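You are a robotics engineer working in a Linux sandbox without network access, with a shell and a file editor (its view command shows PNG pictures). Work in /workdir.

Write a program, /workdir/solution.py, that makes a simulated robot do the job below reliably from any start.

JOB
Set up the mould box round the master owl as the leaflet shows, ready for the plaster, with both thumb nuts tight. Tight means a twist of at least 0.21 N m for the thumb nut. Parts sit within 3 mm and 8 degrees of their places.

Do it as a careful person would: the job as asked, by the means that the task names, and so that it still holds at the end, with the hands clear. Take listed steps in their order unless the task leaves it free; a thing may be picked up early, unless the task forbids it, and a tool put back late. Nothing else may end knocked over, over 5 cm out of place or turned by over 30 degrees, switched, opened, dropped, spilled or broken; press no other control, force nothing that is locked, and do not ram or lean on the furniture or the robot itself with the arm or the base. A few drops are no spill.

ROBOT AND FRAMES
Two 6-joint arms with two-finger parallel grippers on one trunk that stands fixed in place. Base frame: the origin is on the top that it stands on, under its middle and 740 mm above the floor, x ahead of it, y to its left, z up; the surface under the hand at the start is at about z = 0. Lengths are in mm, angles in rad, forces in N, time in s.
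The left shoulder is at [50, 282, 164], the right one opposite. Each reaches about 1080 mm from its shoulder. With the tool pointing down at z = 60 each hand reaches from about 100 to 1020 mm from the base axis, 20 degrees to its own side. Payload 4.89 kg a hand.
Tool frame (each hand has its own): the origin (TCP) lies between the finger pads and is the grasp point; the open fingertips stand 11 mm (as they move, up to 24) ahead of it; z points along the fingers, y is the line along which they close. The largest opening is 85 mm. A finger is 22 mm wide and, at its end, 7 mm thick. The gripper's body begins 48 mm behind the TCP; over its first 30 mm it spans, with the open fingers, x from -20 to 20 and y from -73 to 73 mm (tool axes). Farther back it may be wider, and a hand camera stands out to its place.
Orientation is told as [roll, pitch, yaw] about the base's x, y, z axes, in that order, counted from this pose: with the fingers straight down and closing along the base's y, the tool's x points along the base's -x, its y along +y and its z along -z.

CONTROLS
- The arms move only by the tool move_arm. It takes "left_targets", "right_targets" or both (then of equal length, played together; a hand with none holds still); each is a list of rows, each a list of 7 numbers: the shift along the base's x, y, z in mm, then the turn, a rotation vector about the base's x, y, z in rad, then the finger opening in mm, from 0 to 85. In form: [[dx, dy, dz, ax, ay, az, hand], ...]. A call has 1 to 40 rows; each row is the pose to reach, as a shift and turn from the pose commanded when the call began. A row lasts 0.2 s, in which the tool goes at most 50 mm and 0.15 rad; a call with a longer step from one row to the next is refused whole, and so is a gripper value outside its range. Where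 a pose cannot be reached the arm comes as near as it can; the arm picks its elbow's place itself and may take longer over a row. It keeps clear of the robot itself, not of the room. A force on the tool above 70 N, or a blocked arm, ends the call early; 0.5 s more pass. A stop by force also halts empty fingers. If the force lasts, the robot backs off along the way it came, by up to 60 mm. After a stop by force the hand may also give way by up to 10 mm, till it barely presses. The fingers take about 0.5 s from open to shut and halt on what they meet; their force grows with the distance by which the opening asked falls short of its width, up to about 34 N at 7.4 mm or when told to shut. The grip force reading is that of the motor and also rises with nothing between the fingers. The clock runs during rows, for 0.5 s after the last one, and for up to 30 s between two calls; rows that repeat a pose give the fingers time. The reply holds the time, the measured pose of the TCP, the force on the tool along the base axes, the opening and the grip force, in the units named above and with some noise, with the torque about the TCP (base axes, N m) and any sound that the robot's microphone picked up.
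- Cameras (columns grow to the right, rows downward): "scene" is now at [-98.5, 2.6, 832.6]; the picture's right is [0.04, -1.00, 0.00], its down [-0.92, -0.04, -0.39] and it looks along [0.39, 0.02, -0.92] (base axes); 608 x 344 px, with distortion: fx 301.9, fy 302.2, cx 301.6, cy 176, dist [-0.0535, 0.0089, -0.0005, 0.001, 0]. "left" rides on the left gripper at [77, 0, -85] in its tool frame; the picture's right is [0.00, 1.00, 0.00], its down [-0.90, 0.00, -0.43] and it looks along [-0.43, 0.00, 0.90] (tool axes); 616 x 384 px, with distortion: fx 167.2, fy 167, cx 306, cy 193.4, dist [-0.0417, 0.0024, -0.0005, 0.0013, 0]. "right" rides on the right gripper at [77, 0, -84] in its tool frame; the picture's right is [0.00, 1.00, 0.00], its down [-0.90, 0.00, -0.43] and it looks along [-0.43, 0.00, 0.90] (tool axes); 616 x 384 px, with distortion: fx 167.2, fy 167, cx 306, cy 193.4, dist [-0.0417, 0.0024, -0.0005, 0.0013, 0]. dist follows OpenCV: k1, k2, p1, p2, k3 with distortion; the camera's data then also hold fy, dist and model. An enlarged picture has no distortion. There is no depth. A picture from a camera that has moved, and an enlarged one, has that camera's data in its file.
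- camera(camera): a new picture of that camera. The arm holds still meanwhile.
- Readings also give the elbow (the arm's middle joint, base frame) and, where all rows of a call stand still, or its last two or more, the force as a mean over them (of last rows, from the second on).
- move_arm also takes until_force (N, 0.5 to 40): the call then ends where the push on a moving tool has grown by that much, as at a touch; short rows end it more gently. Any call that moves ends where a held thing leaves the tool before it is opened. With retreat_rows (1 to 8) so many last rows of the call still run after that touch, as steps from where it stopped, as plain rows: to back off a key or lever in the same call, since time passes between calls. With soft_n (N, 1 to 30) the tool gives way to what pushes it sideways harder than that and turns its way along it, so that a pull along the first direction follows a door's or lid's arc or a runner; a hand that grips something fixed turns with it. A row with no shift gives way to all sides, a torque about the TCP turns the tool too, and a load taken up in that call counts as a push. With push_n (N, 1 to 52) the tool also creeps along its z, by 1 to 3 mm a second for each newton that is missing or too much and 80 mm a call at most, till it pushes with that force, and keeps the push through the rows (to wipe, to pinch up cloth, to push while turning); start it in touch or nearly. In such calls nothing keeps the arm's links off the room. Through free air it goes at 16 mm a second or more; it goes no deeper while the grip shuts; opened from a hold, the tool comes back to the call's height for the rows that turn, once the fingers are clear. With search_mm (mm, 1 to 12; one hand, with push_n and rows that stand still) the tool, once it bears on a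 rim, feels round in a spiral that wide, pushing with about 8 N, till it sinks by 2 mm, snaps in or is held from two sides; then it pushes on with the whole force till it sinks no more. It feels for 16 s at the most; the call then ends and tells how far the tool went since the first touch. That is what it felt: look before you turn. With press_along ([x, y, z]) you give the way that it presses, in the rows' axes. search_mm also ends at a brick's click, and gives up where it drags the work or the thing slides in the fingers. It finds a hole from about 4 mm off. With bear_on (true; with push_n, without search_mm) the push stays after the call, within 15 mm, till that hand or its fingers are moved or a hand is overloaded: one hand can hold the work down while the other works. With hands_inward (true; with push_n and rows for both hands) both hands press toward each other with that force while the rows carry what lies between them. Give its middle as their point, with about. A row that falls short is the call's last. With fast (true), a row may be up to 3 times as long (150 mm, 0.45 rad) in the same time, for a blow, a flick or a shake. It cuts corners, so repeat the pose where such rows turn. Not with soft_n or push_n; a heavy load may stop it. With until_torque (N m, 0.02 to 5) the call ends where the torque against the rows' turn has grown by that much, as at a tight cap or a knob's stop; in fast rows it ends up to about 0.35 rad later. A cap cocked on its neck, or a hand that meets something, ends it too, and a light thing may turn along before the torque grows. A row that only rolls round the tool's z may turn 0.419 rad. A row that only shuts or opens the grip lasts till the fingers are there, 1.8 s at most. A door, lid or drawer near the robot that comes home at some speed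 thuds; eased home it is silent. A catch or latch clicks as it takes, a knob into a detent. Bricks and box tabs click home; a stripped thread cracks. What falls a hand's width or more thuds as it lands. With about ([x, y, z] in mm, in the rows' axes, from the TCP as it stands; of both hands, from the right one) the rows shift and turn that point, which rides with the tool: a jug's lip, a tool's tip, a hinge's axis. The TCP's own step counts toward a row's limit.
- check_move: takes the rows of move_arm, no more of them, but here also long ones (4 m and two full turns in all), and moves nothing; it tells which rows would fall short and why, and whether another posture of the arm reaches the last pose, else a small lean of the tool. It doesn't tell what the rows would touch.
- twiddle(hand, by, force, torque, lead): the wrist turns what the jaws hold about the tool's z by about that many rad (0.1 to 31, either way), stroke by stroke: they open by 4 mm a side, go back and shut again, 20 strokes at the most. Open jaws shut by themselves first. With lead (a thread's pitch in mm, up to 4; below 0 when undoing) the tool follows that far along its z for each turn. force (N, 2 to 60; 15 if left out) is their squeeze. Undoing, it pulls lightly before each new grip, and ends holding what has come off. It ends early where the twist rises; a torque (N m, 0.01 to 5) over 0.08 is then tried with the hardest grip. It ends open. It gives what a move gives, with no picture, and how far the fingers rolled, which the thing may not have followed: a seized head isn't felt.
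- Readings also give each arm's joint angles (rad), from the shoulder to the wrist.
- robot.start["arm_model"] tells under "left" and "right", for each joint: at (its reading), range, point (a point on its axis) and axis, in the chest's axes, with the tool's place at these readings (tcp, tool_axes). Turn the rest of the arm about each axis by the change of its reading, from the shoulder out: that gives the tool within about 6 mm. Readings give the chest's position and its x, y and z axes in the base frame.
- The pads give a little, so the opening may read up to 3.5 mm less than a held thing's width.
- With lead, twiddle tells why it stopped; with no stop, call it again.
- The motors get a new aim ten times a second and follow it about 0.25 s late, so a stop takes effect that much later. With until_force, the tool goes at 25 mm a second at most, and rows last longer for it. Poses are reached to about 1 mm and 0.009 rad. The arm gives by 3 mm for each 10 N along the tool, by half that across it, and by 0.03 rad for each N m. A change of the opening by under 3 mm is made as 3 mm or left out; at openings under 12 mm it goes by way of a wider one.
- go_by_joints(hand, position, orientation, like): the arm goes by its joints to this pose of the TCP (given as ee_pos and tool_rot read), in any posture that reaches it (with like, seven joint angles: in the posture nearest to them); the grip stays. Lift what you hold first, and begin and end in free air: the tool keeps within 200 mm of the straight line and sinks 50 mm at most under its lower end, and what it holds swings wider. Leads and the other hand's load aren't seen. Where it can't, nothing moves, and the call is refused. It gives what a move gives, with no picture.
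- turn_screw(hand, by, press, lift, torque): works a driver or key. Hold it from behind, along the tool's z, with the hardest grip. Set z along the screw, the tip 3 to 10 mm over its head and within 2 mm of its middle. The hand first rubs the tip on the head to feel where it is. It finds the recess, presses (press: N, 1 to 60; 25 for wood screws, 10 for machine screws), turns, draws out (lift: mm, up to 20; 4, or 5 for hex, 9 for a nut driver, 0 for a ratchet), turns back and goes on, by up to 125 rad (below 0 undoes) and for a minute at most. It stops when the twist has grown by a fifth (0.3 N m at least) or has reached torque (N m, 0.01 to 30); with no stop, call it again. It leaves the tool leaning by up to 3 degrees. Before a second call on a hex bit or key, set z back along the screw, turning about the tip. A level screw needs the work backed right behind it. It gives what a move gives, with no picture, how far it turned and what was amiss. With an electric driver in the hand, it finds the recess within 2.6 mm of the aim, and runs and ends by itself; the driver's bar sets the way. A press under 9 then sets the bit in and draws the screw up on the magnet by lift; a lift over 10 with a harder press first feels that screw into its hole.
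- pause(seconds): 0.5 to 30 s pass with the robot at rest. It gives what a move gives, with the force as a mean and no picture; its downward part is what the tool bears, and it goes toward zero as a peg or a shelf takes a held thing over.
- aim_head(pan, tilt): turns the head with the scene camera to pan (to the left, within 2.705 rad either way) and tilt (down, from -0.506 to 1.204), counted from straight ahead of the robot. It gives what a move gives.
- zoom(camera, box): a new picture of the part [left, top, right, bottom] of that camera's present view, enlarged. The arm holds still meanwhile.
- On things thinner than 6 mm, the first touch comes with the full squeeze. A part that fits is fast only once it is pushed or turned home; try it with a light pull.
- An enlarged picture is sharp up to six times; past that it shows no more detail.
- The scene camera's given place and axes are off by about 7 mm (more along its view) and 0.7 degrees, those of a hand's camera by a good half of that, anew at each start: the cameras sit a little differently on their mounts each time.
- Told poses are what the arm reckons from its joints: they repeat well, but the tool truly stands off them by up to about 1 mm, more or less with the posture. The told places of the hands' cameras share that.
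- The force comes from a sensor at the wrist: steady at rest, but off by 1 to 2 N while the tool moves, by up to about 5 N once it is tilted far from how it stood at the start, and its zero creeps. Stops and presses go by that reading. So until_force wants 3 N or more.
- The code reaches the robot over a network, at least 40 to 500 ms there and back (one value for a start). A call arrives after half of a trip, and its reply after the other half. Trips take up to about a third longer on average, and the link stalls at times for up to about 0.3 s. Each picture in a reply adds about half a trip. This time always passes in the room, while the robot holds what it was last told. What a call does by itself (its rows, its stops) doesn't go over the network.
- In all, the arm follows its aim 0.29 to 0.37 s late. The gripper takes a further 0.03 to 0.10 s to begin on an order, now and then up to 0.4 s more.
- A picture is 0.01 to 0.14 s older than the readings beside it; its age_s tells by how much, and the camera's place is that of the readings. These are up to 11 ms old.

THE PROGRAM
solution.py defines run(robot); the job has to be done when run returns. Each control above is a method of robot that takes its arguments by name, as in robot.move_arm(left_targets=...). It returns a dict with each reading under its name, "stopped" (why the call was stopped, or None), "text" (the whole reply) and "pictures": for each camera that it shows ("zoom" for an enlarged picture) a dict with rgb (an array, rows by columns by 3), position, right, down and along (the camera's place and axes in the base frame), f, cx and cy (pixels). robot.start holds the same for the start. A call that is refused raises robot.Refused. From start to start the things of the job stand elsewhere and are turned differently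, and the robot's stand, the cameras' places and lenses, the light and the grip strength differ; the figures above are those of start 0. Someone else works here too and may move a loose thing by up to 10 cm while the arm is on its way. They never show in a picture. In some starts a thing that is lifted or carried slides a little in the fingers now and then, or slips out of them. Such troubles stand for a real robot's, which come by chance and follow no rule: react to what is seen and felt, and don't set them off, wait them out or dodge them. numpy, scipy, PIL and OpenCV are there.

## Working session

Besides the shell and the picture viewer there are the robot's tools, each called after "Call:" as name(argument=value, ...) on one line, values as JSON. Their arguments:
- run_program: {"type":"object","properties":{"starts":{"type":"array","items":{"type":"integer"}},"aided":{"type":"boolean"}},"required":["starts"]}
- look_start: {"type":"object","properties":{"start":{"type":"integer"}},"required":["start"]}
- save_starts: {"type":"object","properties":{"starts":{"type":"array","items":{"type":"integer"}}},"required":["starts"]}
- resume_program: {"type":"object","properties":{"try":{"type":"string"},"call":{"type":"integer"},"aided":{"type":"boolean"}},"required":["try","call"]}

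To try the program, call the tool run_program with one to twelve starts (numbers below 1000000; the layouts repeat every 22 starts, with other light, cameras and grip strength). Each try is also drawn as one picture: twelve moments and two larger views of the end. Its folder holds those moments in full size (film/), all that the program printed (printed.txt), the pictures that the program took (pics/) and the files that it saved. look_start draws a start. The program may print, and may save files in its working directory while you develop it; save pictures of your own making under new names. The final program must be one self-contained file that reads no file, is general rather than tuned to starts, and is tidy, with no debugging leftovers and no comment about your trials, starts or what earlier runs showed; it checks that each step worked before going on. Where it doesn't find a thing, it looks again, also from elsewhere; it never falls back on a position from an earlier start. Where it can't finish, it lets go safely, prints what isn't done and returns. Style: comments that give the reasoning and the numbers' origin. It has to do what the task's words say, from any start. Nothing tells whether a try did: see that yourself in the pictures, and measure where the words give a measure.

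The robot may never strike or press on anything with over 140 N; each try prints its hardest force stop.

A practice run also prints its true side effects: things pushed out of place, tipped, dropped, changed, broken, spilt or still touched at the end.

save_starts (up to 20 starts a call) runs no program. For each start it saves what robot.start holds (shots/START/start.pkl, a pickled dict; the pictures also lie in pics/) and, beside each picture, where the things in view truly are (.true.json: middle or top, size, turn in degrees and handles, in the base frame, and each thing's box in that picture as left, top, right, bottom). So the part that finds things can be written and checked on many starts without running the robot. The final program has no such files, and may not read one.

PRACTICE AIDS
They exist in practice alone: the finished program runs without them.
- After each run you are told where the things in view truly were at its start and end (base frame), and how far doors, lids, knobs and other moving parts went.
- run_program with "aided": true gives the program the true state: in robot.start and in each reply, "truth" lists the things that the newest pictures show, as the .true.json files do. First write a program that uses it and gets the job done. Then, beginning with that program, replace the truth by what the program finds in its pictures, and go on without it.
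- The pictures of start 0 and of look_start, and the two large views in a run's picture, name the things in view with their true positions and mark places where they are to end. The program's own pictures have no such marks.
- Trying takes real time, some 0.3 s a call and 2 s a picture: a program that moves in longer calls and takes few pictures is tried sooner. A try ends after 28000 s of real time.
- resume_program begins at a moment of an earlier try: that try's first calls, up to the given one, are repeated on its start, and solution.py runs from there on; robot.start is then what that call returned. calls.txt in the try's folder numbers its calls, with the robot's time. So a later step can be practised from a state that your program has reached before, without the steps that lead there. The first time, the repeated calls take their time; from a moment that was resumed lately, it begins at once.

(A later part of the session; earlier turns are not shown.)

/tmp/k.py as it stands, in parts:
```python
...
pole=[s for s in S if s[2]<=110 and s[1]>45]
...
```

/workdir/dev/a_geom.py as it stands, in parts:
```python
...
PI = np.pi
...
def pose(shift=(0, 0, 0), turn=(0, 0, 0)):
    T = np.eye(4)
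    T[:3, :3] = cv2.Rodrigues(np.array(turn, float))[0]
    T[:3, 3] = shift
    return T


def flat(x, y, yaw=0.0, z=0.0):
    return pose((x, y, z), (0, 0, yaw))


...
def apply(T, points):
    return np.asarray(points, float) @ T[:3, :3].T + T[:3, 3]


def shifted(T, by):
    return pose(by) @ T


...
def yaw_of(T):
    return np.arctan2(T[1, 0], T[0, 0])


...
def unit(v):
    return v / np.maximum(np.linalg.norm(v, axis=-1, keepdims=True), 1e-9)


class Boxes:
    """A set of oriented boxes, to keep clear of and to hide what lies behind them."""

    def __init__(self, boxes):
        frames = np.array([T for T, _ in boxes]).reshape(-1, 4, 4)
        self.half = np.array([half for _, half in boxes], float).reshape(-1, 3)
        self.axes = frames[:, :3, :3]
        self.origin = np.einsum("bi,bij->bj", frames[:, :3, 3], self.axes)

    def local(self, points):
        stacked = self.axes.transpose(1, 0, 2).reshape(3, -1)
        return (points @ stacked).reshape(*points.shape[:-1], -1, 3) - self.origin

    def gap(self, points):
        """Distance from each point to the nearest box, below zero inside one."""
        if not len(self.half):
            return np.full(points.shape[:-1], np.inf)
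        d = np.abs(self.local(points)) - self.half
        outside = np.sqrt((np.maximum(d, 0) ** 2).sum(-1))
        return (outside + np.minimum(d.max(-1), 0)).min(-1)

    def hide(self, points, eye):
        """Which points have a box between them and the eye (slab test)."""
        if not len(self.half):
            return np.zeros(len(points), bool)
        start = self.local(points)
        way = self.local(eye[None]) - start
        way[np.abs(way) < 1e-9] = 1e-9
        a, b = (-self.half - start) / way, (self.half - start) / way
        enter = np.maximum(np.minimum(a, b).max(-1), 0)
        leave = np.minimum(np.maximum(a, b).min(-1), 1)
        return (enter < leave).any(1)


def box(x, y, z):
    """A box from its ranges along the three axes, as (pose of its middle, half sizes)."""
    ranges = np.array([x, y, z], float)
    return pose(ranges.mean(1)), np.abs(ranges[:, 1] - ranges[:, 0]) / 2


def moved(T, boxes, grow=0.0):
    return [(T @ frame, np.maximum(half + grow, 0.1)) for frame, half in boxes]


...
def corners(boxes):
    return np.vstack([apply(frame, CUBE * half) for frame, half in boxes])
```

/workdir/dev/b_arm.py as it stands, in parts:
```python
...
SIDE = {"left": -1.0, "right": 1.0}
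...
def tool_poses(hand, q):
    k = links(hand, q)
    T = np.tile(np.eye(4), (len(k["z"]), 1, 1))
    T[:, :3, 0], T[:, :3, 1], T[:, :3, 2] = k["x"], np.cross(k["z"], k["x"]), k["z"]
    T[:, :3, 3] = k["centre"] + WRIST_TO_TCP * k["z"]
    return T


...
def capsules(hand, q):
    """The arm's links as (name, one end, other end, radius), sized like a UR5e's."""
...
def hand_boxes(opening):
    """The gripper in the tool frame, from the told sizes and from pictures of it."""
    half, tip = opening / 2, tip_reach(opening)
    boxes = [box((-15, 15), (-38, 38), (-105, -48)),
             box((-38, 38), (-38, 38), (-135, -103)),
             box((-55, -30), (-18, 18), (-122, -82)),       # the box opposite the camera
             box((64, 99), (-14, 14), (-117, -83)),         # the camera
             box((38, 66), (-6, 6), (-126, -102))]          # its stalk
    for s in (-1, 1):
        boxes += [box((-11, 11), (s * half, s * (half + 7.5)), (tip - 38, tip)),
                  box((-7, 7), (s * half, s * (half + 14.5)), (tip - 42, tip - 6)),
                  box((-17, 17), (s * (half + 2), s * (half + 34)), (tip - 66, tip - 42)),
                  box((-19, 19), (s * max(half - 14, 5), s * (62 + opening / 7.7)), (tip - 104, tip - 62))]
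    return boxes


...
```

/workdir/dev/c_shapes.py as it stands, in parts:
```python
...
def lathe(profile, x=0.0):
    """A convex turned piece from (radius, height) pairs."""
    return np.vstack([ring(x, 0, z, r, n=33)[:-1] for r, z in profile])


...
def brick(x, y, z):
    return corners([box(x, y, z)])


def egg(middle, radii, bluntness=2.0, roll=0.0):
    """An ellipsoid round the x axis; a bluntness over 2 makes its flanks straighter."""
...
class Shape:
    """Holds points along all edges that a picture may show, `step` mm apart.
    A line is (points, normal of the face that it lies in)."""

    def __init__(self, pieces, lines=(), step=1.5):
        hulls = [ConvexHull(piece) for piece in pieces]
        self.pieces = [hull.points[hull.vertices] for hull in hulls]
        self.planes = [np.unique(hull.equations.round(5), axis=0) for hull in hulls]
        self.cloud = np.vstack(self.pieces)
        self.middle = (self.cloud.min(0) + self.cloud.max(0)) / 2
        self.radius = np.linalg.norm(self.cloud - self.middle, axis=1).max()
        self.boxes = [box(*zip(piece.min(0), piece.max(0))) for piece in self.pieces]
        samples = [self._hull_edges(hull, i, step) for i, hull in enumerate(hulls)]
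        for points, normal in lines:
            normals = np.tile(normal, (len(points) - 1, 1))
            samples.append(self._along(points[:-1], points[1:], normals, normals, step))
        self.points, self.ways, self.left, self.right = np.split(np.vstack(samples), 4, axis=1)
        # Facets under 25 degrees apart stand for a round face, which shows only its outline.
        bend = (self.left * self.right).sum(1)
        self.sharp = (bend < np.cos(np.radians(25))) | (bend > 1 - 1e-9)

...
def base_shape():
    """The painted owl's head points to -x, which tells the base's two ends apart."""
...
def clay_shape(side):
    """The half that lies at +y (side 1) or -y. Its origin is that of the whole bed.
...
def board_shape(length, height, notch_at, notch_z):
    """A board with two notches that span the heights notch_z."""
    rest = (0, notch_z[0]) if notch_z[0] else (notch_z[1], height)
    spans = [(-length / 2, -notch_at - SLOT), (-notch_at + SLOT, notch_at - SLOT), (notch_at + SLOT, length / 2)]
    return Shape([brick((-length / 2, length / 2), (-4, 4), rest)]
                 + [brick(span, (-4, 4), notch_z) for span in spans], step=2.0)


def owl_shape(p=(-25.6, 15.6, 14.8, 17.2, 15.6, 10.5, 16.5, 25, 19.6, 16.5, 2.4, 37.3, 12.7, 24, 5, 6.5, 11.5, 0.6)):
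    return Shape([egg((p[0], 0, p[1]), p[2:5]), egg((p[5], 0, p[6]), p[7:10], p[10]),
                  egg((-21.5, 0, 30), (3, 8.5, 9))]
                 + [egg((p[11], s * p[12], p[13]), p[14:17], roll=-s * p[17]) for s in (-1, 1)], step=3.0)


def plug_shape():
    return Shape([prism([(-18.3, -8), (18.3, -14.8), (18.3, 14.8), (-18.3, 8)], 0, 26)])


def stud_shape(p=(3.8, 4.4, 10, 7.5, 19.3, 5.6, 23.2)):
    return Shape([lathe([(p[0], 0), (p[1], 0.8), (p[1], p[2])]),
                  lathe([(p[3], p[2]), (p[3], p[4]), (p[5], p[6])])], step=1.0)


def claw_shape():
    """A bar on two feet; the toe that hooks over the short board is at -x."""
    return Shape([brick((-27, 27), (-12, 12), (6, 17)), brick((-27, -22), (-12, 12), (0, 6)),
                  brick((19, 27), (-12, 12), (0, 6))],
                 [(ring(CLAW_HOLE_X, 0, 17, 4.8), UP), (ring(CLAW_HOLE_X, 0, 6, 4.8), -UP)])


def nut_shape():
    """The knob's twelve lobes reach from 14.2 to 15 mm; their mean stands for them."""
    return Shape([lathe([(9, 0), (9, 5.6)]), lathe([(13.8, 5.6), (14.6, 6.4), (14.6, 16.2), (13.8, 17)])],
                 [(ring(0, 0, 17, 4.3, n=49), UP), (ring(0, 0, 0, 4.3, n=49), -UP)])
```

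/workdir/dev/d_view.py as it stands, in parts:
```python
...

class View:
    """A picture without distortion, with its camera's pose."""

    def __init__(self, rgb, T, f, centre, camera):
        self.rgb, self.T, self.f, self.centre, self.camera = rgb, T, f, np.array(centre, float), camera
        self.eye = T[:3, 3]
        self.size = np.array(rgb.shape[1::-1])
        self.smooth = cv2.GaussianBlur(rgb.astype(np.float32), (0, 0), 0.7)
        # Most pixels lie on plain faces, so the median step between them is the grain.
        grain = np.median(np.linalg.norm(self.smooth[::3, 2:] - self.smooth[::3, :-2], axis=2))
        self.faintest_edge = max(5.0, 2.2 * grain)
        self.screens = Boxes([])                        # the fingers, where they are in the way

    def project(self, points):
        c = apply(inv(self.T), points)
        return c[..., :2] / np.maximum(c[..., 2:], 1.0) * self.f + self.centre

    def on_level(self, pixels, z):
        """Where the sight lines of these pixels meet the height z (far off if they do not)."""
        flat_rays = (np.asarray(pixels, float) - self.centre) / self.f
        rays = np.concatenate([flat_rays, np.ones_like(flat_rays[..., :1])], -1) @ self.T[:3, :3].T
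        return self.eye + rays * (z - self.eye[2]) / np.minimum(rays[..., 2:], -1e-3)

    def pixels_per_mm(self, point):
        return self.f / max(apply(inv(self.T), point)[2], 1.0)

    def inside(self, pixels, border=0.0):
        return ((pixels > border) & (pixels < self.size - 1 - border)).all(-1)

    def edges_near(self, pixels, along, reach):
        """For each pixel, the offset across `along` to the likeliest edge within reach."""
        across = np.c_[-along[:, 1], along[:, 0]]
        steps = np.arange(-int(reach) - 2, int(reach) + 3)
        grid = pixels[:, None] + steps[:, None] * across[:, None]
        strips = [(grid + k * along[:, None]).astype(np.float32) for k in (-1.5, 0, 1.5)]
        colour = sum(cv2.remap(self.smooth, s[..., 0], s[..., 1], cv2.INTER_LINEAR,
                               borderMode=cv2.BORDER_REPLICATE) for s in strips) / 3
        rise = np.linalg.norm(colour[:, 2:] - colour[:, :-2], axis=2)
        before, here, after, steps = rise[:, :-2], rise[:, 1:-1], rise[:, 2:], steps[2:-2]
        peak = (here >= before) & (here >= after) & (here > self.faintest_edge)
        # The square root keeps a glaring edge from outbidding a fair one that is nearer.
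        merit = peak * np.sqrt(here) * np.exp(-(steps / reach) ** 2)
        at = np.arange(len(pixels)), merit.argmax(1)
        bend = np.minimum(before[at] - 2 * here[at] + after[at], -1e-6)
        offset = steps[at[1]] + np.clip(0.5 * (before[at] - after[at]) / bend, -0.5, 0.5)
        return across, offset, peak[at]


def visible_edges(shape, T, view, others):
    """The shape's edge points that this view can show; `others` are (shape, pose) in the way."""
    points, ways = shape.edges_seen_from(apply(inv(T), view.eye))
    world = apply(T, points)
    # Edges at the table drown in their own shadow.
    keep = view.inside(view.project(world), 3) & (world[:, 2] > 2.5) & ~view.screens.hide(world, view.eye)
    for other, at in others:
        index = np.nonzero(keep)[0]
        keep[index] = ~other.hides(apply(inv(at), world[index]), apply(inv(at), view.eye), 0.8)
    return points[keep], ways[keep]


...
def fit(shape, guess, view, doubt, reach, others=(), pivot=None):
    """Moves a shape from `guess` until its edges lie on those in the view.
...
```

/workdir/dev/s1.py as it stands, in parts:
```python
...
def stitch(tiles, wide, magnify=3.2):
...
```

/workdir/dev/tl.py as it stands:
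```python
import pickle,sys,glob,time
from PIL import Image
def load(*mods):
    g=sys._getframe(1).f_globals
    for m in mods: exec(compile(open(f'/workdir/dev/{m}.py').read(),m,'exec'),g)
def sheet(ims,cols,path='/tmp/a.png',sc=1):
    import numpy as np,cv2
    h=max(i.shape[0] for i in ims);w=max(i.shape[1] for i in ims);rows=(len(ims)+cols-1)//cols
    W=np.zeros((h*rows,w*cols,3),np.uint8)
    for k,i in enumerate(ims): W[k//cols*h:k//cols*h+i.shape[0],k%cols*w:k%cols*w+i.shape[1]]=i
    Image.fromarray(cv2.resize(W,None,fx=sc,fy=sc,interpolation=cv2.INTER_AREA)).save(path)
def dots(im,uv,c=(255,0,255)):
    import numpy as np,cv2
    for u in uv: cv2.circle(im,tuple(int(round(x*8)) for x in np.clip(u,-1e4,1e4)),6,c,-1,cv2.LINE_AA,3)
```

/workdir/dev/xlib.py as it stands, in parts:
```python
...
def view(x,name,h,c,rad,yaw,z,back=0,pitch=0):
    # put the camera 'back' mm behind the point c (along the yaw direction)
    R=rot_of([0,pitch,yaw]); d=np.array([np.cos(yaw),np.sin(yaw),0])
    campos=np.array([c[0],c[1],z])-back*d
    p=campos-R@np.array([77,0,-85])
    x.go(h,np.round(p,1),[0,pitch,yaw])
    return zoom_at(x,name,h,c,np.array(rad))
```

View /tmp/a.png

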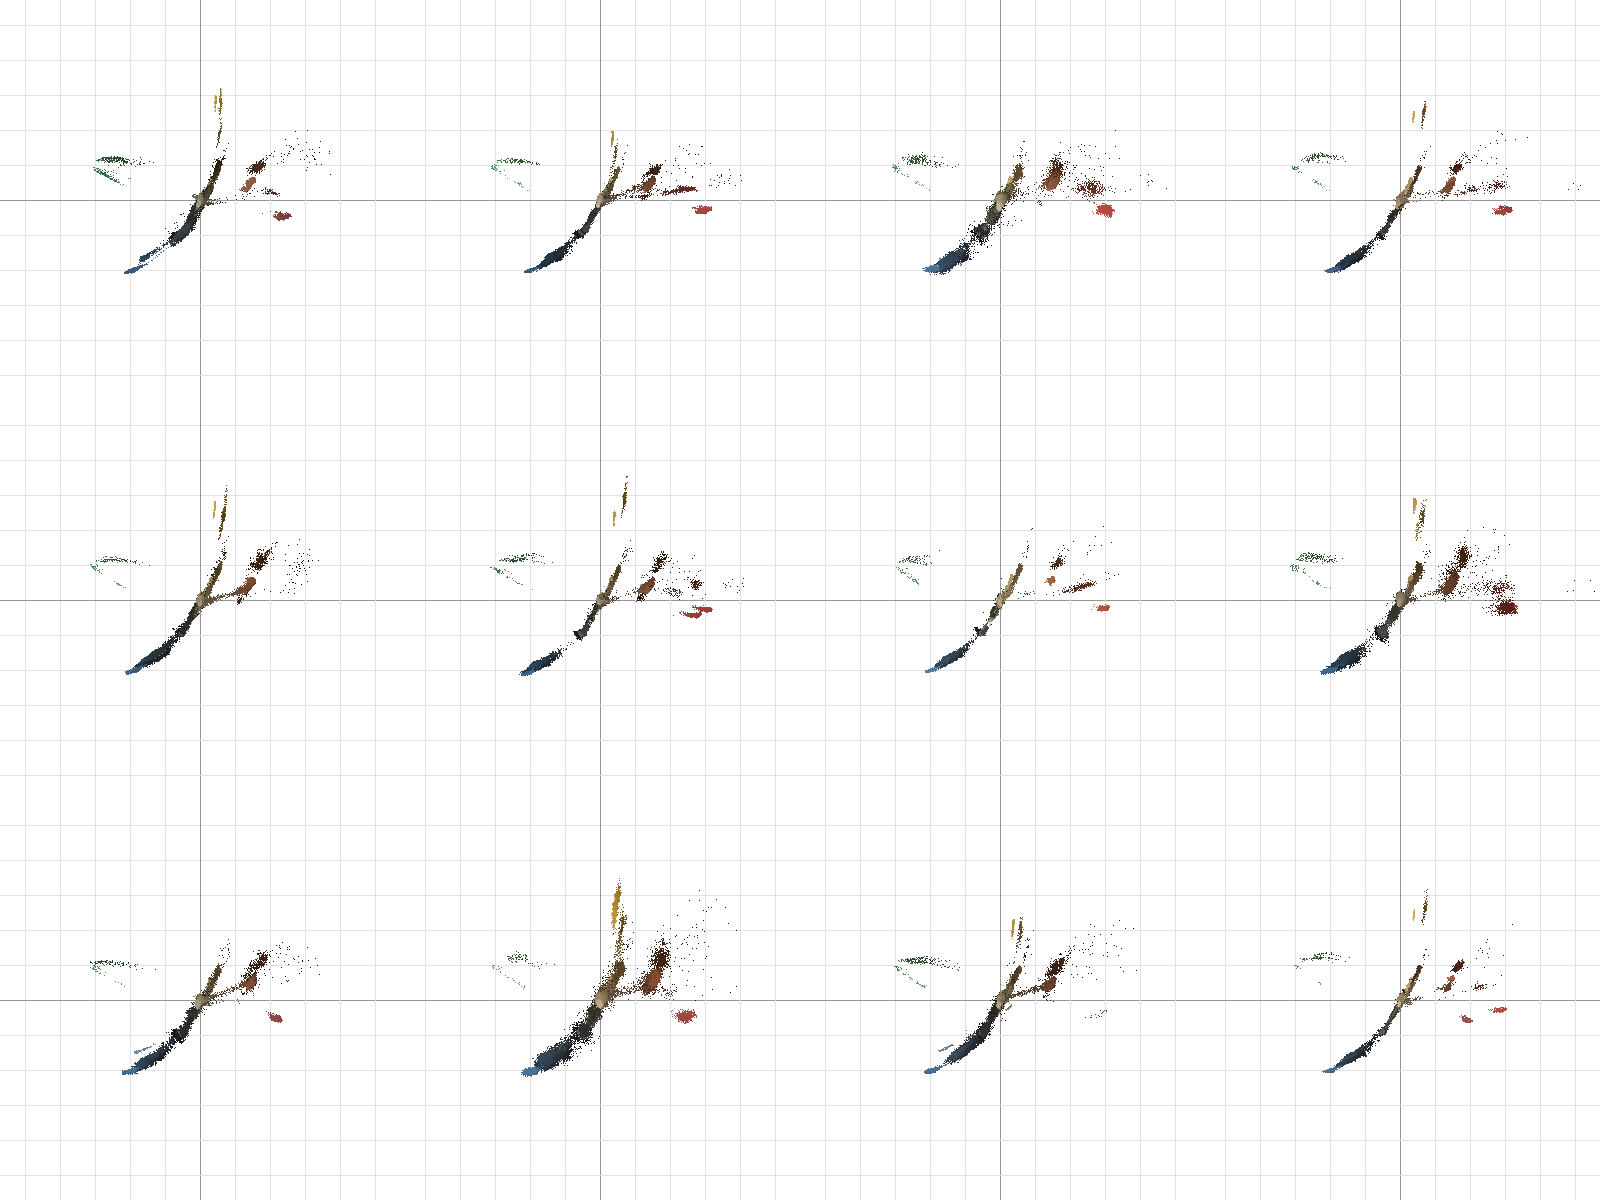

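```bash
cd /workdir/dev; python -c "
from s1 import *
for s in (0,6,7):
    S=pickle.load(open(f'../runs/007_start{s}/survey.pkl','rb'))
    seen=set()
    for t in S['truth']:
        if t['name'] in('mould leaflet','board rack','stud block','long mould board','short mould board') and str(t) not in seen: seen.add(str(t));print(s,t)
"; ls ../runs/005_start0/*.pkl ../runs/004_start0/*.pkl | xargs -n1 basename | tr '\n' ' '; cat m6.py | head -12; python -c "
from tl import *
import numpy as np
ims=[pickle.load(open(f'../runs/{r}_start0/{n}.pkl','rb')) for r,n in(('005','lf0'),('005','lf1'),('004','rack0'),('004','rack1'))]
print(ims[0].keys())
sheet([i['rgb'] if 'rgb' in i else i['pic']['rgb'] for i in ims],2)"
```

```text
0 {'name': 'long mould board', 'centre': [295.0, 342.0, 41.0], 'size': [190.0, 8.0, 70.0], 'yaw': -115.0, 'tilt': 0, 'foot_top_z': [6.0, 76.0]}
0 {'name': 'short mould board', 'centre': [212.0, 380.0, 37.0], 'size': [140.0, 8.0, 62.0], 'yaw': -115.0, 'tilt': 0, 'foot_top_z': [6.0, 68.0]}
0 {'name': 'long mould board', 'centre': [337.0, 322.0, 41.0], 'size': [190.0, 8.0, 70.0], 'yaw': -115.0, 'tilt': 0, 'foot_top_z': [6.0, 76.0]}
0 {'name': 'short mould board', 'centre': [253.0, 361.0, 37.0], 'size': [140.0, 8.0, 62.0], 'yaw': -115.0, 'tilt': 0, 'foot_top_z': [6.0, 68.0]}
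6 {'name': 'long mould board', 'centre': [349.0, 227.0, 41.0], 'size': [190.0, 8.0, 70.0], 'yaw': -76.0, 'tilt': 0, 'foot_top_z': [6.0, 76.0]}
6 {'name': 'short mould board', 'centre': [259.0, 205.0, 37.0], 'size': [140.0, 8.0, 62.0], 'yaw': -76.0, 'tilt': 0, 'foot_top_z': [6.0, 68.0]}
6 {'name': 'long mould board', 'centre': [393.0, 237.0, 41.0], 'size': [190.0, 8.0, 70.0], 'yaw': -76.0, 'tilt': 0, 'foot_top_z': [6.0, 76.0]}
6 {'name': 'short mould board', 'centre': [304.0, 216.0, 37.0], 'size': [140.0, 8.0, 62.0], 'yaw': -76.0, 'tilt': 0, 'foot_top_z': [6.0, 68.0]}
7 {'name': 'long mould board', 'centre': [413.0, 276.0, 41.0], 'size': [190.0, 8.0, 70.0], 'yaw': -80.0, 'tilt': 0, 'foot_top_z': [6.0, 76.0]}
7 {'name': 'short mould board', 'centre': [322.0, 260.0, 37.0], 'size': [140.0, 8.0, 62.0], 'yaw': -80.0, 'tilt': 0, 'foot_top_z': [6.0, 68.0]}
7 {'name': 'long mould board', 'centre': [458.0, 284.0, 41.0], 'size': [190.0, 8.0, 70.0], 'yaw': -80.0, 'tilt': 0, 'foot_top_z': [6.0, 76.0]}
7 {'name': 'short mould board', 'centre': [367.0, 268.0, 37.0], 'size': [140.0, 8.0, 62.0], 'yaw': -80.0, 'tilt': 0, 'foot_top_z': [6.0, 68.0]}
7 {'name': 'mould leaflet', 'centre': [610.0, 86.0, 133.0], 'size': [420.0, 193.0, 265.0], 'yaw': -88.0, 'tilt': 0, 'foot_top_z': [0.0, 265.0]}
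7 {'name': 'stud block', 'centre': [442.0, -195.0, 8.0], 'size': [170.0, 36.0, 16.0], 'yaw': -90.0, 'tilt': 0, 'foot_top_z': [0.0, 16.0]}
7 {'name': 'board rack', 'centre': [390.0, 272.0, 9.0], 'size': [70.0, 180.0, 18.0], 'yaw': -80.0, 'tilt': 0, 'foot_top_z': [0.0, 18.0]}
base0.pkl base0a.pkl base0b.pkl base1.pkl base1a.pkl base1b.pkl base2.pkl base2a.pkl base2b.pkl claw0.pkl claw1.pkl half0.pkl half1.pkl nut0.pkl nut1.pkl owl0.pkl owl2.pkl plug0.pkl plug1.pkl rack0.pkl rack1.pkl stud0.pkl stud1.pkl c.pkl claw2.pkl claw3.pkl g0.pkl g1.pkl g2.pkl g3.pkl lf.pkl lf0.pkl lf1.pkl mast.pkl mast0.pkl nut2.pkl owl0.pkl owl1.pkl owl2.pkl from tl import *
load('a_geom','b_arm','c_shapes','d_view')
from scipy.optimize import least_squares
pb=pickle.load(open('p_base2.pkl','rb'));C=pose([pb['c%d'%i] for i in range(3)],[pb['c%d'%i] for i in range(3,6)])
def V(run,n,C=C):
    q=pickle.load(open(f'../runs/{run}/{n}.pkl','rb'));return View(np.array(Image.open(f'../runs/{run}/{n}.png').convert('RGB')),camera_pose(q)@C,q['f'],(q['cx'],q['cy']),'right')
def tune(make,p,views,Ts,doubt,steps):
    p=np.array(p,float)
    def cost(p,refit=False):
        s=make(tuple(p));c=0
        for i,v in enumerate(views):
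            if refit: Ts[i],sc=fit(s,Ts[i],v,doubt,2.5)
dict_keys(['position', 'right', 'down', 'along', 'f', 'cx', 'cy', 'age_s', 'state'])Traceback (most recent call last):
  File "<string>", line 6, in <module>
    sheet([i['rgb'] if 'rgb' in i else i['pic']['rgb'] for i in ims],2)
                                       ~^^^^^^^
KeyError: 'pic'
```

View /tmp/a.png

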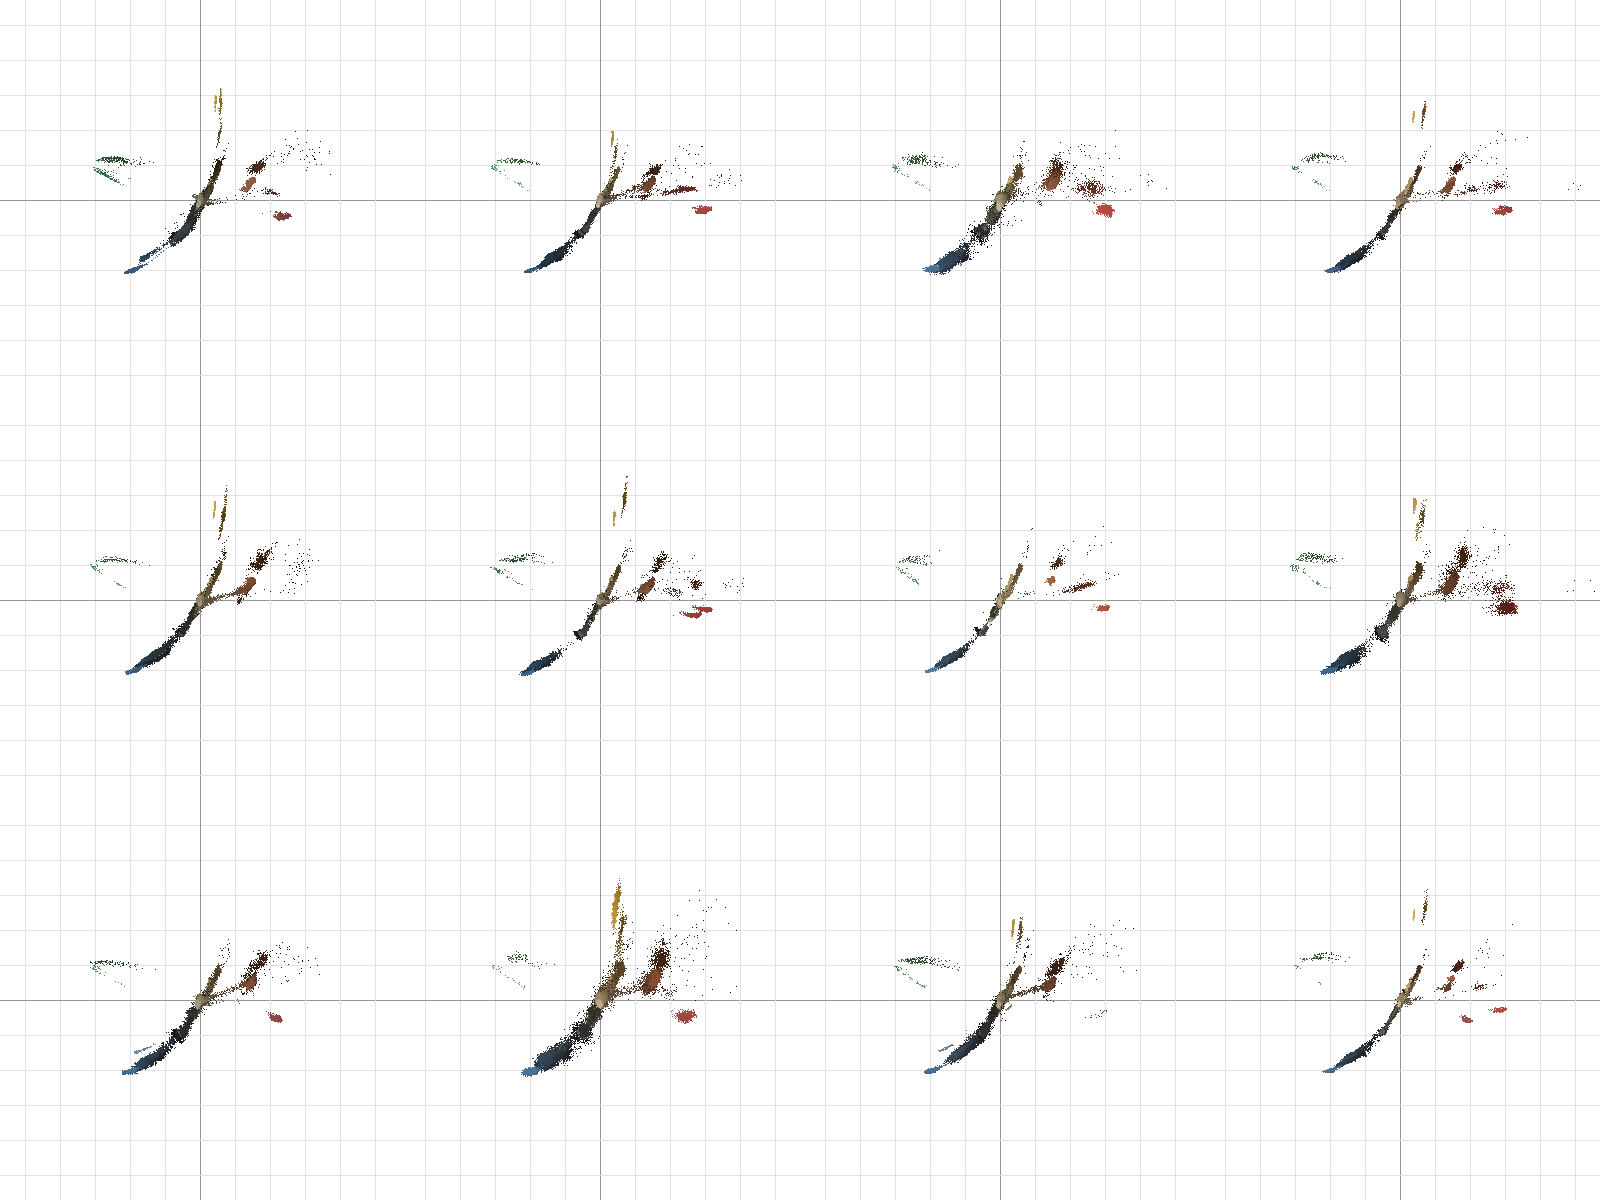

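```bash
cd /workdir/dev; python -c "
from tl import *
import numpy as np
ims=[np.array(Image.open(f'../runs/{r}_start0/{n}.png').convert('RGB')) for r,n in(('005','lf'),('005','lf0'),('004','rack0'),('004','rack1'))]
sheet(ims,2)"
```

```text
(no output)
```

View /tmp/a.png

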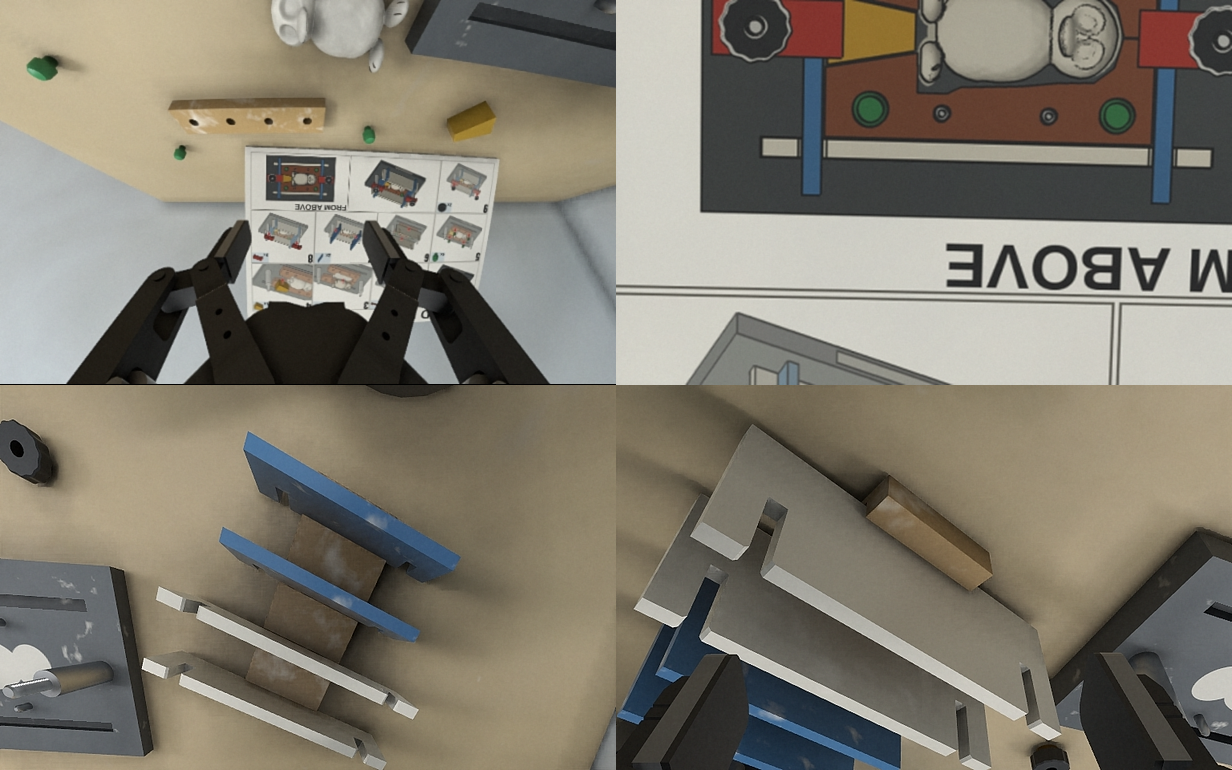

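```bash
cd /workdir/dev; python - <<'EOF'
from s1 import *
# leaflet: foot corners and side edges in the mosaic of layout 6
S=pickle.load(open('../runs/007_start6/survey.pkl','rb'));v=stitch(S['zooms'],S['wide'])
print(v.on_level(np.array([(637,186),(975,196)]),0))
for z in (100,120,140,160,180): 
    p=v.on_level(np.array([(622,16),(1006,6)]),z);print(z,p.round(0).tolist(),np.linalg.norm(p[0]-p[1]).round())
for t in S['truth']:
    if t['name']=='mould leaflet':print(t)
EOF
cat ../runs/007_start6/printed.txt | tail -3
```

```text
[[ 532.31578307  177.37787233    0.        ]
 [ 517.13008815 -250.36537256    0.        ]]
100 [[714.0, 192.0, 100.0], [731.0, -287.0, 100.0]] 480.0
120 [[692.0, 187.0, 120.0], [708.0, -279.0, 120.0]] 467.0
140 [[669.0, 182.0, 140.0], [686.0, -271.0, 140.0]] 454.0
160 [[647.0, 177.0, 160.0], [663.0, -264.0, 160.0]] 440.0
180 [[625.0, 171.0, 180.0], [640.0, -256.0, 180.0]] 427.0
 [ 72.46570933 286.11656524]
 [449.92290845  67.75093585]
 [144.49948024  67.65730886]]
```

```bash
cd /workdir/dev; python - <<'EOF'
import re
s=open('c_shapes.py').read()
s=s.replace('''    """Holds points along all edges that a picture may show, `step` mm apart.
    A line is (points, normal of the face that it lies in)."""

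    def __init__(self, pieces, lines=(), step=1.5):''','''    """Holds points along all edges that a picture may show, `step` mm apart.
    A line is (points, normal of the face that it lies in)."""

    def __init__(self, pieces, lines=(), step=1.5, rounded=False):''')
s=s.replace('''        self.sharp = (bend < np.cos(np.radians(25))) | (bend > 1 - 1e-9)''','''        self.sharp = ((bend < np.cos(np.radians(25))) | (bend > 1 - 1e-9)) & (not rounded)''')
a=s.index('def owl_shape');b=s.index('def plug_shape')
s=s[:a]+'''def owl_shape():
    """It lies on its back: head at -x, body, beak and two feet."""
    return Shape([egg((-26.1, 0, 14.8), (14.8, 17.2, 16)), egg((11, 0, 15.7), (24, 20.2, 16.2), 2.35),
                  egg((-20, 0, 29.5), (3, 8, 9))]
                 + [egg((37.3, s * 12.7, 24), (4.75, 5.5, 11), roll=-s * 0.68) for s in (-1, 1)],
                 step=3.0, rounded=True)


'''+s[b:]
a=s.index('def stud_shape');b=s.index('def claw_shape')
s=s[:a]+'''def stud_shape():
    return Shape([lathe([(3.8, 0), (4.4, 0.8), (4.4, 10.2)]),
                  lathe([(7.3, 10.2), (7.3, 19.8), (5.6, 23.2)])], step=1.0)


'''+s[b:]
s+='''

def leaflet_shape():
    """A panel on a prop, leaning back by 31 degrees; its origin is the middle of its foot."""
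    shape = Shape([np.array([(x, y, z) for x in (-210, 210) for y, z in ((0, 0), (160, 265), (193, 0))])], step=5.0)
    shape.boxes = moved(pose(turn=(-np.radians(31), 0, 0)), [box((-210, 210), (0, 160), (0, 310))])
    return shape


def joined(*placed, step):
    return Shape([apply(T, piece) for shape, T in placed for piece in shape.pieces], step=step)
'''
open('c_shapes.py','w').write(s)

s=open('d_view.py').read()
s=s.replace('''        self.screens = Boxes([])                        # the fingers, where they are in the way
''','''        self.blocked = np.zeros(rgb.shape[:2], bool)    # where the robot itself is in the picture
''')
s=s.replace('''    def edges_near(''','''    def at(self, mask, points):
        """The mask's value where these points appear; False outside the picture."""
        pixels = self.project(points)
        column, row = np.clip(pixels.round().astype(int), 0, self.size - 1).T
        return mask[row, column] & self.inside(pixels, 3)

    def outline(self, pieces):
        """The mask of the pixels that these convex pieces cover."""
        return fill([self.project(piece) for piece in pieces], self.size) > 0

    def edges_near(''')
s=s.replace('''class View:''','''def fill(clouds, size):
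    canvas = np.zeros((size[1], size[0]), np.uint8)
    for pixels in clouds:
        cv2.fillConvexPoly(canvas, cv2.convexHull((np.clip(pixels, -3e4, 3e4) * 8).astype(np.int32)), 1, shift=3)
    return canvas


def grown(mask, pixels):
    width = 2 * int(round(pixels)) + 1
    return cv2.dilate(mask.astype(np.uint8), cv2.getStructuringElement(cv2.MORPH_ELLIPSE, (width, width))) > 0


class View:''')
s=s.replace('''    keep = view.inside(view.project(world), 3) & (world[:, 2] > 2.5) & ~view.screens.hide(world, view.eye)''','''    keep = view.at(~view.blocked, world) & (world[:, 2] > 2.5)''')
open('d_view.py','w').write(s)

s=open('a_geom.py').read()
a=s.index('\n    def hide(self');b=s.index('\n\ndef box(')
s=s[:a]+s[b:]
s=s.replace('"""A set of oriented boxes, to keep clear of and to hide what lies behind them."""','"""A set of oriented boxes to keep clear of."""')
s=s.replace('''    def local(self, points):
        stacked = self.axes.transpose(1, 0, 2).reshape(3, -1)
        return (points @ stacked).reshape(*points.shape[:-1], -1, 3) - self.origin

''','')
s=s.replace('''        d = np.abs(self.local(points)) - self.half
''','''        local = (points @ self.axes.transpose(1, 0, 2).reshape(3, -1)).reshape(*points.shape[:-1], -1, 3)
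        d = np.abs(local - self.origin) - self.half
''')
open('a_geom.py','w').write(s)

s=open('b_arm.py').read()
s=s.replace('''             box((-55, -30), (-18, 18), (-122, -82)),       # the box opposite the camera
             box((64, 99), (-14, 14), (-117, -83)),         # the camera
             box((38, 66), (-6, 6), (-126, -102))]          # its stalk
''','''             box((-55, -30), (-18, 18), (-122, -82))]
''').replace('"""The gripper in the tool frame, from the told sizes and from pictures of it."""','"""The gripper without its camera, in the tool frame, from the told sizes and from pictures of it."""')
s+='''

# The scene camera's mast, from pictures of it: a round foot, a plate and a leaning pole.
MAST = [box((-43, 43), (-43, 43), (0, 45)), box((-80, 65), (-22, 22), (45, 115)),
        (pose((-64.5, 0, 430), (0, -0.172, 0)), np.array([20.0, 20.0, 325.0]))]
BALL = unit(np.array([v for v in itertools.product((-1.0, 0.0, 1.0), repeat=3) if any(v)])) * 1.1


def robot_pieces(joints, openings, eye, slack):
    """Convex pieces that cover the robot as seen from `eye`. They are grown by 0.8 mm and by
    `slack` times their distance, for the camera's error. Links round the eye itself are left out."""
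    def grow(point):
        return 0.8 + slack * np.linalg.norm(point - eye)

    boxes, pieces = list(MAST), []
    for hand, q in joints.items():
        boxes += moved(tool_poses(hand, q)[0], hand_boxes(openings[hand]))
        for _, a, b, radius in capsules(hand, q):
            if min(np.linalg.norm(a - eye), np.linalg.norm(b - eye)) > 130:
                pieces.append(np.vstack([end + BALL * (radius + 5 + grow(end)) for end in (a, b)]))
    return pieces + [corners([(frame, half + grow(frame[:3, 3]))]) for frame, half in boxes]
'''
open('b_arm.py','w').write(s)
EOF
cat > e_find.py <<'EOF'

# ----------------------------------------------------------------------------
# Finding things: blobs of a thing's colour, matched by outline, confirmed by edges.
# ----------------------------------------------------------------------------

class Colours:
    """A view's colours as log(R/G) and log(G/B), counted from the table's own, which
    cancels the camera's cast; and its brightness over that of the table nearby."""

    def __init__(self, view, free):
        log = np.log(view.smooth + 4)
        tint = -np.diff(log, axis=2)
        sample, centre = tint[::3, ::3][free[::3, ::3]], np.array([0.09, 0.22])     # beige
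        for radius in (0.18, 0.1, 0.06):
            near = sample[np.linalg.norm(sample - centre, axis=1) < radius]
            centre = np.median(near, axis=0) if len(near) > 200 else centre
        self.red, self.yellow = np.moveaxis(tint - centre, 2, 0)
        self.table = np.hypot(self.red, self.yellow) < 0.09
        weight = (self.table & free)[::8, ::8].astype(np.float32) + 1e-4
        level = cv2.GaussianBlur(weight * log[::8, ::8, 1], (0, 0), 8) / cv2.GaussianBlur(weight, (0, 0), 8)
        self.light = np.exp(log[..., 1] - cv2.resize(level, tuple(view.size)))
        self.grey = (np.abs(self.red + 0.1) < 0.17) & (self.yellow < -0.07) & (self.yellow > -0.42)


# Each limit lies midway between the colour clusters that the things form.
COLOUR = {
    "green": lambda c: (c.red < -0.28) & (c.yellow > -0.1),
    "yellow": lambda c: (c.yellow > 0.33) & (c.red < 0.45 * c.yellow),
    "clay": lambda c: (c.red > 0.2) & (c.yellow > 0.17 * c.red) & (c.yellow < 1.3 * c.red),
    "red": lambda c: (c.red > 0.27) & (c.yellow < 0.25 * c.red),
    "blue": lambda c: (c.red < -0.24) & (c.yellow < -0.29),
    "wood": lambda c: (c.red > 0.03) & (c.red < 0.25) & (c.yellow > 0.07) & (c.yellow < 0.4),
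    "white": lambda c: c.grey & (c.light > 0.62),
    "black": lambda c: (c.red < 0.08) & (c.red > -0.3) & (c.yellow < 0) & (c.light < 0.55),
    "grey": lambda c: c.grey,
    "not table": lambda c: ~c.table,
}


def best_outlines(kind, rest, view, votes, blob):
    """Slides the thing's outline, in every turn, over the pixels round one blob. A pixel votes
    1 if it has the colour, -1 if not and 0 if it is hidden. Returns the poses of the two best turns."""
    shape, (left, top, width, height) = kind.mark, blob
    middle = apply(rest, shape.middle)
    start = view.on_level((left + width / 2, top + height / 2), middle[2])
    pixel, radius = view.project(start), shape.radius * view.pixels_per_mm(start)
    shrink = 22 / radius                    # 44 pixels across a thing tell its turn to 7.5 degrees
    half = np.round(np.array([width, height]) / 2 * shrink).astype(int) + 44
    to_window = np.c_[np.eye(2) * shrink, half - pixel * shrink]
    window = cv2.warpAffine(votes, to_window, tuple(2 * half + 1), flags=cv2.INTER_LINEAR)
    matches = []
    for yaw in np.arange(0, kind.period - 1e-6, PI / 24):
        T = flat(*start[:2], yaw) @ flat(*-middle[:2]) @ rest
        body = fill([(view.project(apply(T, piece)) - pixel) * shrink + 32 for piece in shape.pieces], (65, 65))
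        rim = grown(body, 2) & (body == 0)
        merit = cv2.matchTemplate(window, (body - 0.4 * rim).astype(np.float32), cv2.TM_CCORR) / body.sum()
        _, most, _, corner = cv2.minMaxLoc(merit)
        end = view.on_level(pixel + (np.array(corner) + 32 - half) / shrink, middle[2])
        matches.append((most, yaw, shifted(T, end - start)))
    first = max(matches, key=lambda m: m[0])
    others = [m for m in matches if np.cos(m[1] - first[1]) < 0]
    return [first[2]] + ([max(others, key=lambda m: m[0])[2]] if others else [])


def spot(kinds, view, colours, free, others=()):
    """All things of these kinds, which share a colour, in the `free` pixels of a view,
    as (quality, kind, pose). Their pixels are taken out of `free`."""
    coloured = COLOUR[kinds[0].colour](colours)
    found, count = [], -1
    while len(found) > count:               # things that touch form one blob, so look again
        count = len(found)
        votes = cv2.blur(np.where(free, np.where(coloured, 1, -1), 0).astype(np.float32), (3, 3))
        for *blob, area in cv2.connectedComponentsWithStats((votes > 0.3).astype(np.uint8))[2][1:]:
            scale = view.pixels_per_mm(view.on_level(np.add(blob[:2], np.divide(blob[2:], 2)), 0))
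            if area < 0.12 * (kinds[0].mark.radius * scale) ** 2:
                continue
            trials = [judge(kind, T, view, coloured, free, others)
                      for kind in kinds for rest in kind.rests for T in best_outlines(kind, rest, view, votes, blob)]
            quality, kind, T = max(trials, key=lambda trial: trial[0])
            if quality > 0:
                found.append((quality, kind, T))
                free &= ~grown(view.outline([apply(T, piece) for piece in kind.shape.pieces]), 2 * scale)
    return sorted(found, key=lambda thing: -thing[0])


def judge(kind, guess, view, coloured, free, others):
    """Fits a guess to the picture's edges. Its quality is 0 unless enough of the thing is in
    view, has its colour, stands out from what is round it and shows its edges."""
    reach = 1 + 0.08 * kind.shape.radius
    T, edges = fit(kind.shape, guess, view, (reach, reach, 1e-3, 1e-5, 1e-5, 0.1), reach, others)
    pieces = [apply(T, piece) for piece in kind.mark.pieces]
    body = view.outline(pieces)
    rim = grown(body, 4 * view.pixels_per_mm(T[:3, 3])) & ~body & free
    in_view = view.at(grown(free, 2), np.vstack([(piece + piece.mean(0)) / 2 for piece in pieces])).mean()
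    shown = (body & free).sum() / max(body.sum(), 1) * view.inside(view.project(np.vstack(pieces))).mean()
    cover = (coloured & body & free).sum() / max((body & free).sum(), 1)
    spill = (coloured & rim).sum() / max(rim.sum(), 1)
    if DEBUG: print('   ',kind.name,T[:3,3].round(),round(np.degrees(yaw_of(T))),'shown %.2f cover %.2f spill %.2f edges %.2f'%(shown,cover,spill,edges))
    sound = shown > 0.4 and cover > 0.55 and spill < 0.45 and edges > 0.4
    return sound * shown * (cover - spill + 2 * edges) / 3, kind, T
EOF
cat > s3.py <<'EOF'
from s1 import *
load('e_find')
DEBUG=len(sys.argv)>2
class Kind:
    def __init__(s,name,shape,colour,period=2*PI,mark=None,z=0): s.name,s.shape,s.colour,s.period,s.mark,s.rests=name,shape,colour,period,mark or shape,[flat(0,0,0,z)]
LONG=board_shape(190,70,74,(39,70));SHORT=board_shape(140,62,50,(0,31));RACK=Shape([brick((-35,35),(-90,90),(0,18))],step=3)
slots=[(SHORT,flat(0,-69,0,6)),(SHORT,flat(0,-23,0,6)),(LONG,flat(0,23,0,6)),(LONG,flat(0,69,0,6))]
K=[[Kind('leaflet',leaflet_shape(),'not table')],[Kind('base',base_shape(),'grey')],[Kind('rack',joined((RACK,np.eye(4)),*slots,step=3),'blue',mark=joined(*slots[:2],step=9))],
 [Kind('clay+',clay_shape(1),'clay'),Kind('clay-',clay_shape(-1),'clay')],[Kind('plug',plug_shape(),'yellow')],[Kind('block',Shape([brick((-85,85),(-18,18),(0,16))],step=3),'wood',PI)],
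 [Kind('claw',claw_shape(),'red')],[Kind('stud',stud_shape(),'green',.1)],[Kind('owl',owl_shape(),'white')],[Kind('nut',nut_shape(),'black',.1)]]
ims=[]
for s in eval(sys.argv[1]):
    S=pickle.load(open(f'../runs/007_start{s}/survey.pkl','rb'));t0=time.time()
    v=stitch(S['zooms'],S['wide']);r=S['reply']
    v.blocked=v.outline(robot_pieces({h:np.delete(r[h+'_joint angles'],2) for h in SIDE},{h:85 for h in SIDE},v.eye,.018))|(v.rgb.max(2)==0)
    c=Colours(v,~v.blocked)
    n,lab,st,_=cv2.connectedComponentsWithStats((cv2.blur((c.table&~v.blocked).astype(np.float32),(7,7))>.9).astype(np.uint8))
    P=v.on_level(np.argwhere(lab==1+st[1:,4].argmax())[::7,::-1],0);lo,hi=np.percentile(P,[.1,99.9],axis=0)
    free=v.outline([brick((lo[0],hi[0]),(lo[1],hi[1]),(0,0))])&~v.blocked
    out=[];im=v.rgb.copy()
    for ks in K:
        for q,k,T in spot(ks,v,c,free,[(k.shape,T) for _,k,T in out]):
            out.append((q,k,T));dots(im,v.project(apply(T,visible_edges(k.shape,T,v,[])[0])))
    print(s,'table',lo[:2].round(),hi[:2].round(),'%.1fs'%(time.time()-t0),' '.join('%s %.2f'%(k.name,q) for q,k,T in out))
    im[v.blocked]//=2
    ims.append(cv2.resize(im,(990,515),interpolation=cv2.INTER_AREA))
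sheet(ims,2)
EOF
python s3.py "range(12)"
```

```text
0 table [-124. -555.] [733. 628.] 8.1s base 0.95 clay+ 0.96 clay- 0.96 clay- 0.35 plug 0.94 block 0.89 block 0.42 claw 0.71 stud 0.86 stud 0.82 stud 0.81 stud 0.79 owl 0.75 owl 0.48 owl 0.40 nut 0.89 nut 0.88 nut 0.51 nut 0.48 nut 0.46 nut 0.46 nut 0.45
1 table [-129. -496.] [714. 701.] 6.3s base 0.43 rack 0.34 clay- 0.94 clay+ 0.71 plug 0.84 block 0.90 claw 0.95 claw 0.90 stud 0.83 stud 0.82 stud 0.81 owl 0.83 nut 0.89 nut 0.83 nut 0.52 nut 0.50 nut 0.49 nut 0.46 nut 0.44
2 table [ -67. -636.] [742. 552.] 5.4s base 0.42 rack 0.87 clay+ 0.97 clay- 0.49 block 0.90 claw 0.91 claw 0.87 stud 0.83 stud 0.81 stud 0.81 stud 0.81 owl 0.85 nut 0.88 nut 0.51 nut 0.50 nut 0.48 nut 0.47 nut 0.44 nut 0.42
3 table [-124. -539.] [726. 639.] 4.0s leaflet 0.29 base 0.92 rack 0.70 clay+ 0.95 clay- 0.85 clay+ 0.37 plug 0.96 block 0.86 block 0.33 claw 0.94 claw 0.84 stud 0.83 stud 0.83 stud 0.82 stud 0.79 owl 0.69 owl 0.51 nut 0.89 nut 0.20
4 table [-121. -619.] [710. 588.] 5.0s base 0.60 rack 0.68 clay- 0.83 clay+ 0.73 plug 0.95 block 0.84 stud 0.83 stud 0.82 stud 0.81 stud 0.80 stud 0.57 owl 0.81 nut 0.87 nut 0.50 nut 0.46
5 table [  -6. -610.] [747. 589.] 5.4s base 0.93 rack 0.94 clay+ 0.96 clay- 0.58 plug 0.77 block 0.91 claw 0.87 stud 0.82 stud 0.82 stud 0.81 stud 0.79 owl 0.87 nut 0.92 nut 0.64 nut 0.50 nut 0.47 nut 0.46 nut 0.45 nut 0.43
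6 table [ -78. -650.] [736. 550.] 5.3s base 0.46 rack 0.78 clay+ 0.96 block 0.92 claw 0.91 claw 0.85 stud 0.84 stud 0.80 stud 0.80 stud 0.79 owl 0.84 nut 0.84 nut 0.71 nut 0.52 nut 0.52 nut 0.51 nut 0.45 nut 0.43
7 table [  -2. -544.] [751. 640.] 4.2s base 0.85 rack 0.87 clay+ 0.98 clay- 0.93 plug 0.96 block 0.91 claw 0.94 stud 0.84 stud 0.81 stud 0.81 stud 0.81 owl 0.84 nut 0.49 nut 0.49 nut 0.46 nut 0.43 nut 0.43
8 table [ -74. -598.] [748. 509.] 4.9s base 0.81 rack 0.81 clay+ 0.96 clay- 0.49 block 0.91 claw 0.83 stud 0.82 stud 0.81 stud 0.81 owl 0.33 nut 0.90 nut 0.85 nut 0.52 nut 0.50 nut 0.50 nut 0.45 nut 0.44
9 table [ -65. -645.] [749. 517.] 4.1s base 0.89 rack 0.88 clay+ 0.95 clay- 0.83 plug 0.95 block 0.91 claw 0.94 stud 0.82 stud 0.80 owl 0.79 nut 0.86 nut 0.81 nut 0.43
10 table [ -77. -655.] [740. 540.] 4.4s base 0.46 rack 0.48 clay- 0.80 clay+ 0.66 plug 0.92 block 0.89 stud 0.80 stud 0.79 owl 0.78 nut 0.86 nut 0.84 nut 0.47
11 table [-126. -525.] [739. 654.] 3.2s leaflet 0.44 base 0.55 rack 0.88 clay+ 0.95 clay- 0.47 plug 0.33 block 0.86 block 0.41 claw 0.88 claw 0.85 stud 0.82 stud 0.81 stud 0.80 stud 0.79 owl 0.91 nut 0.91 nut 0.90
```

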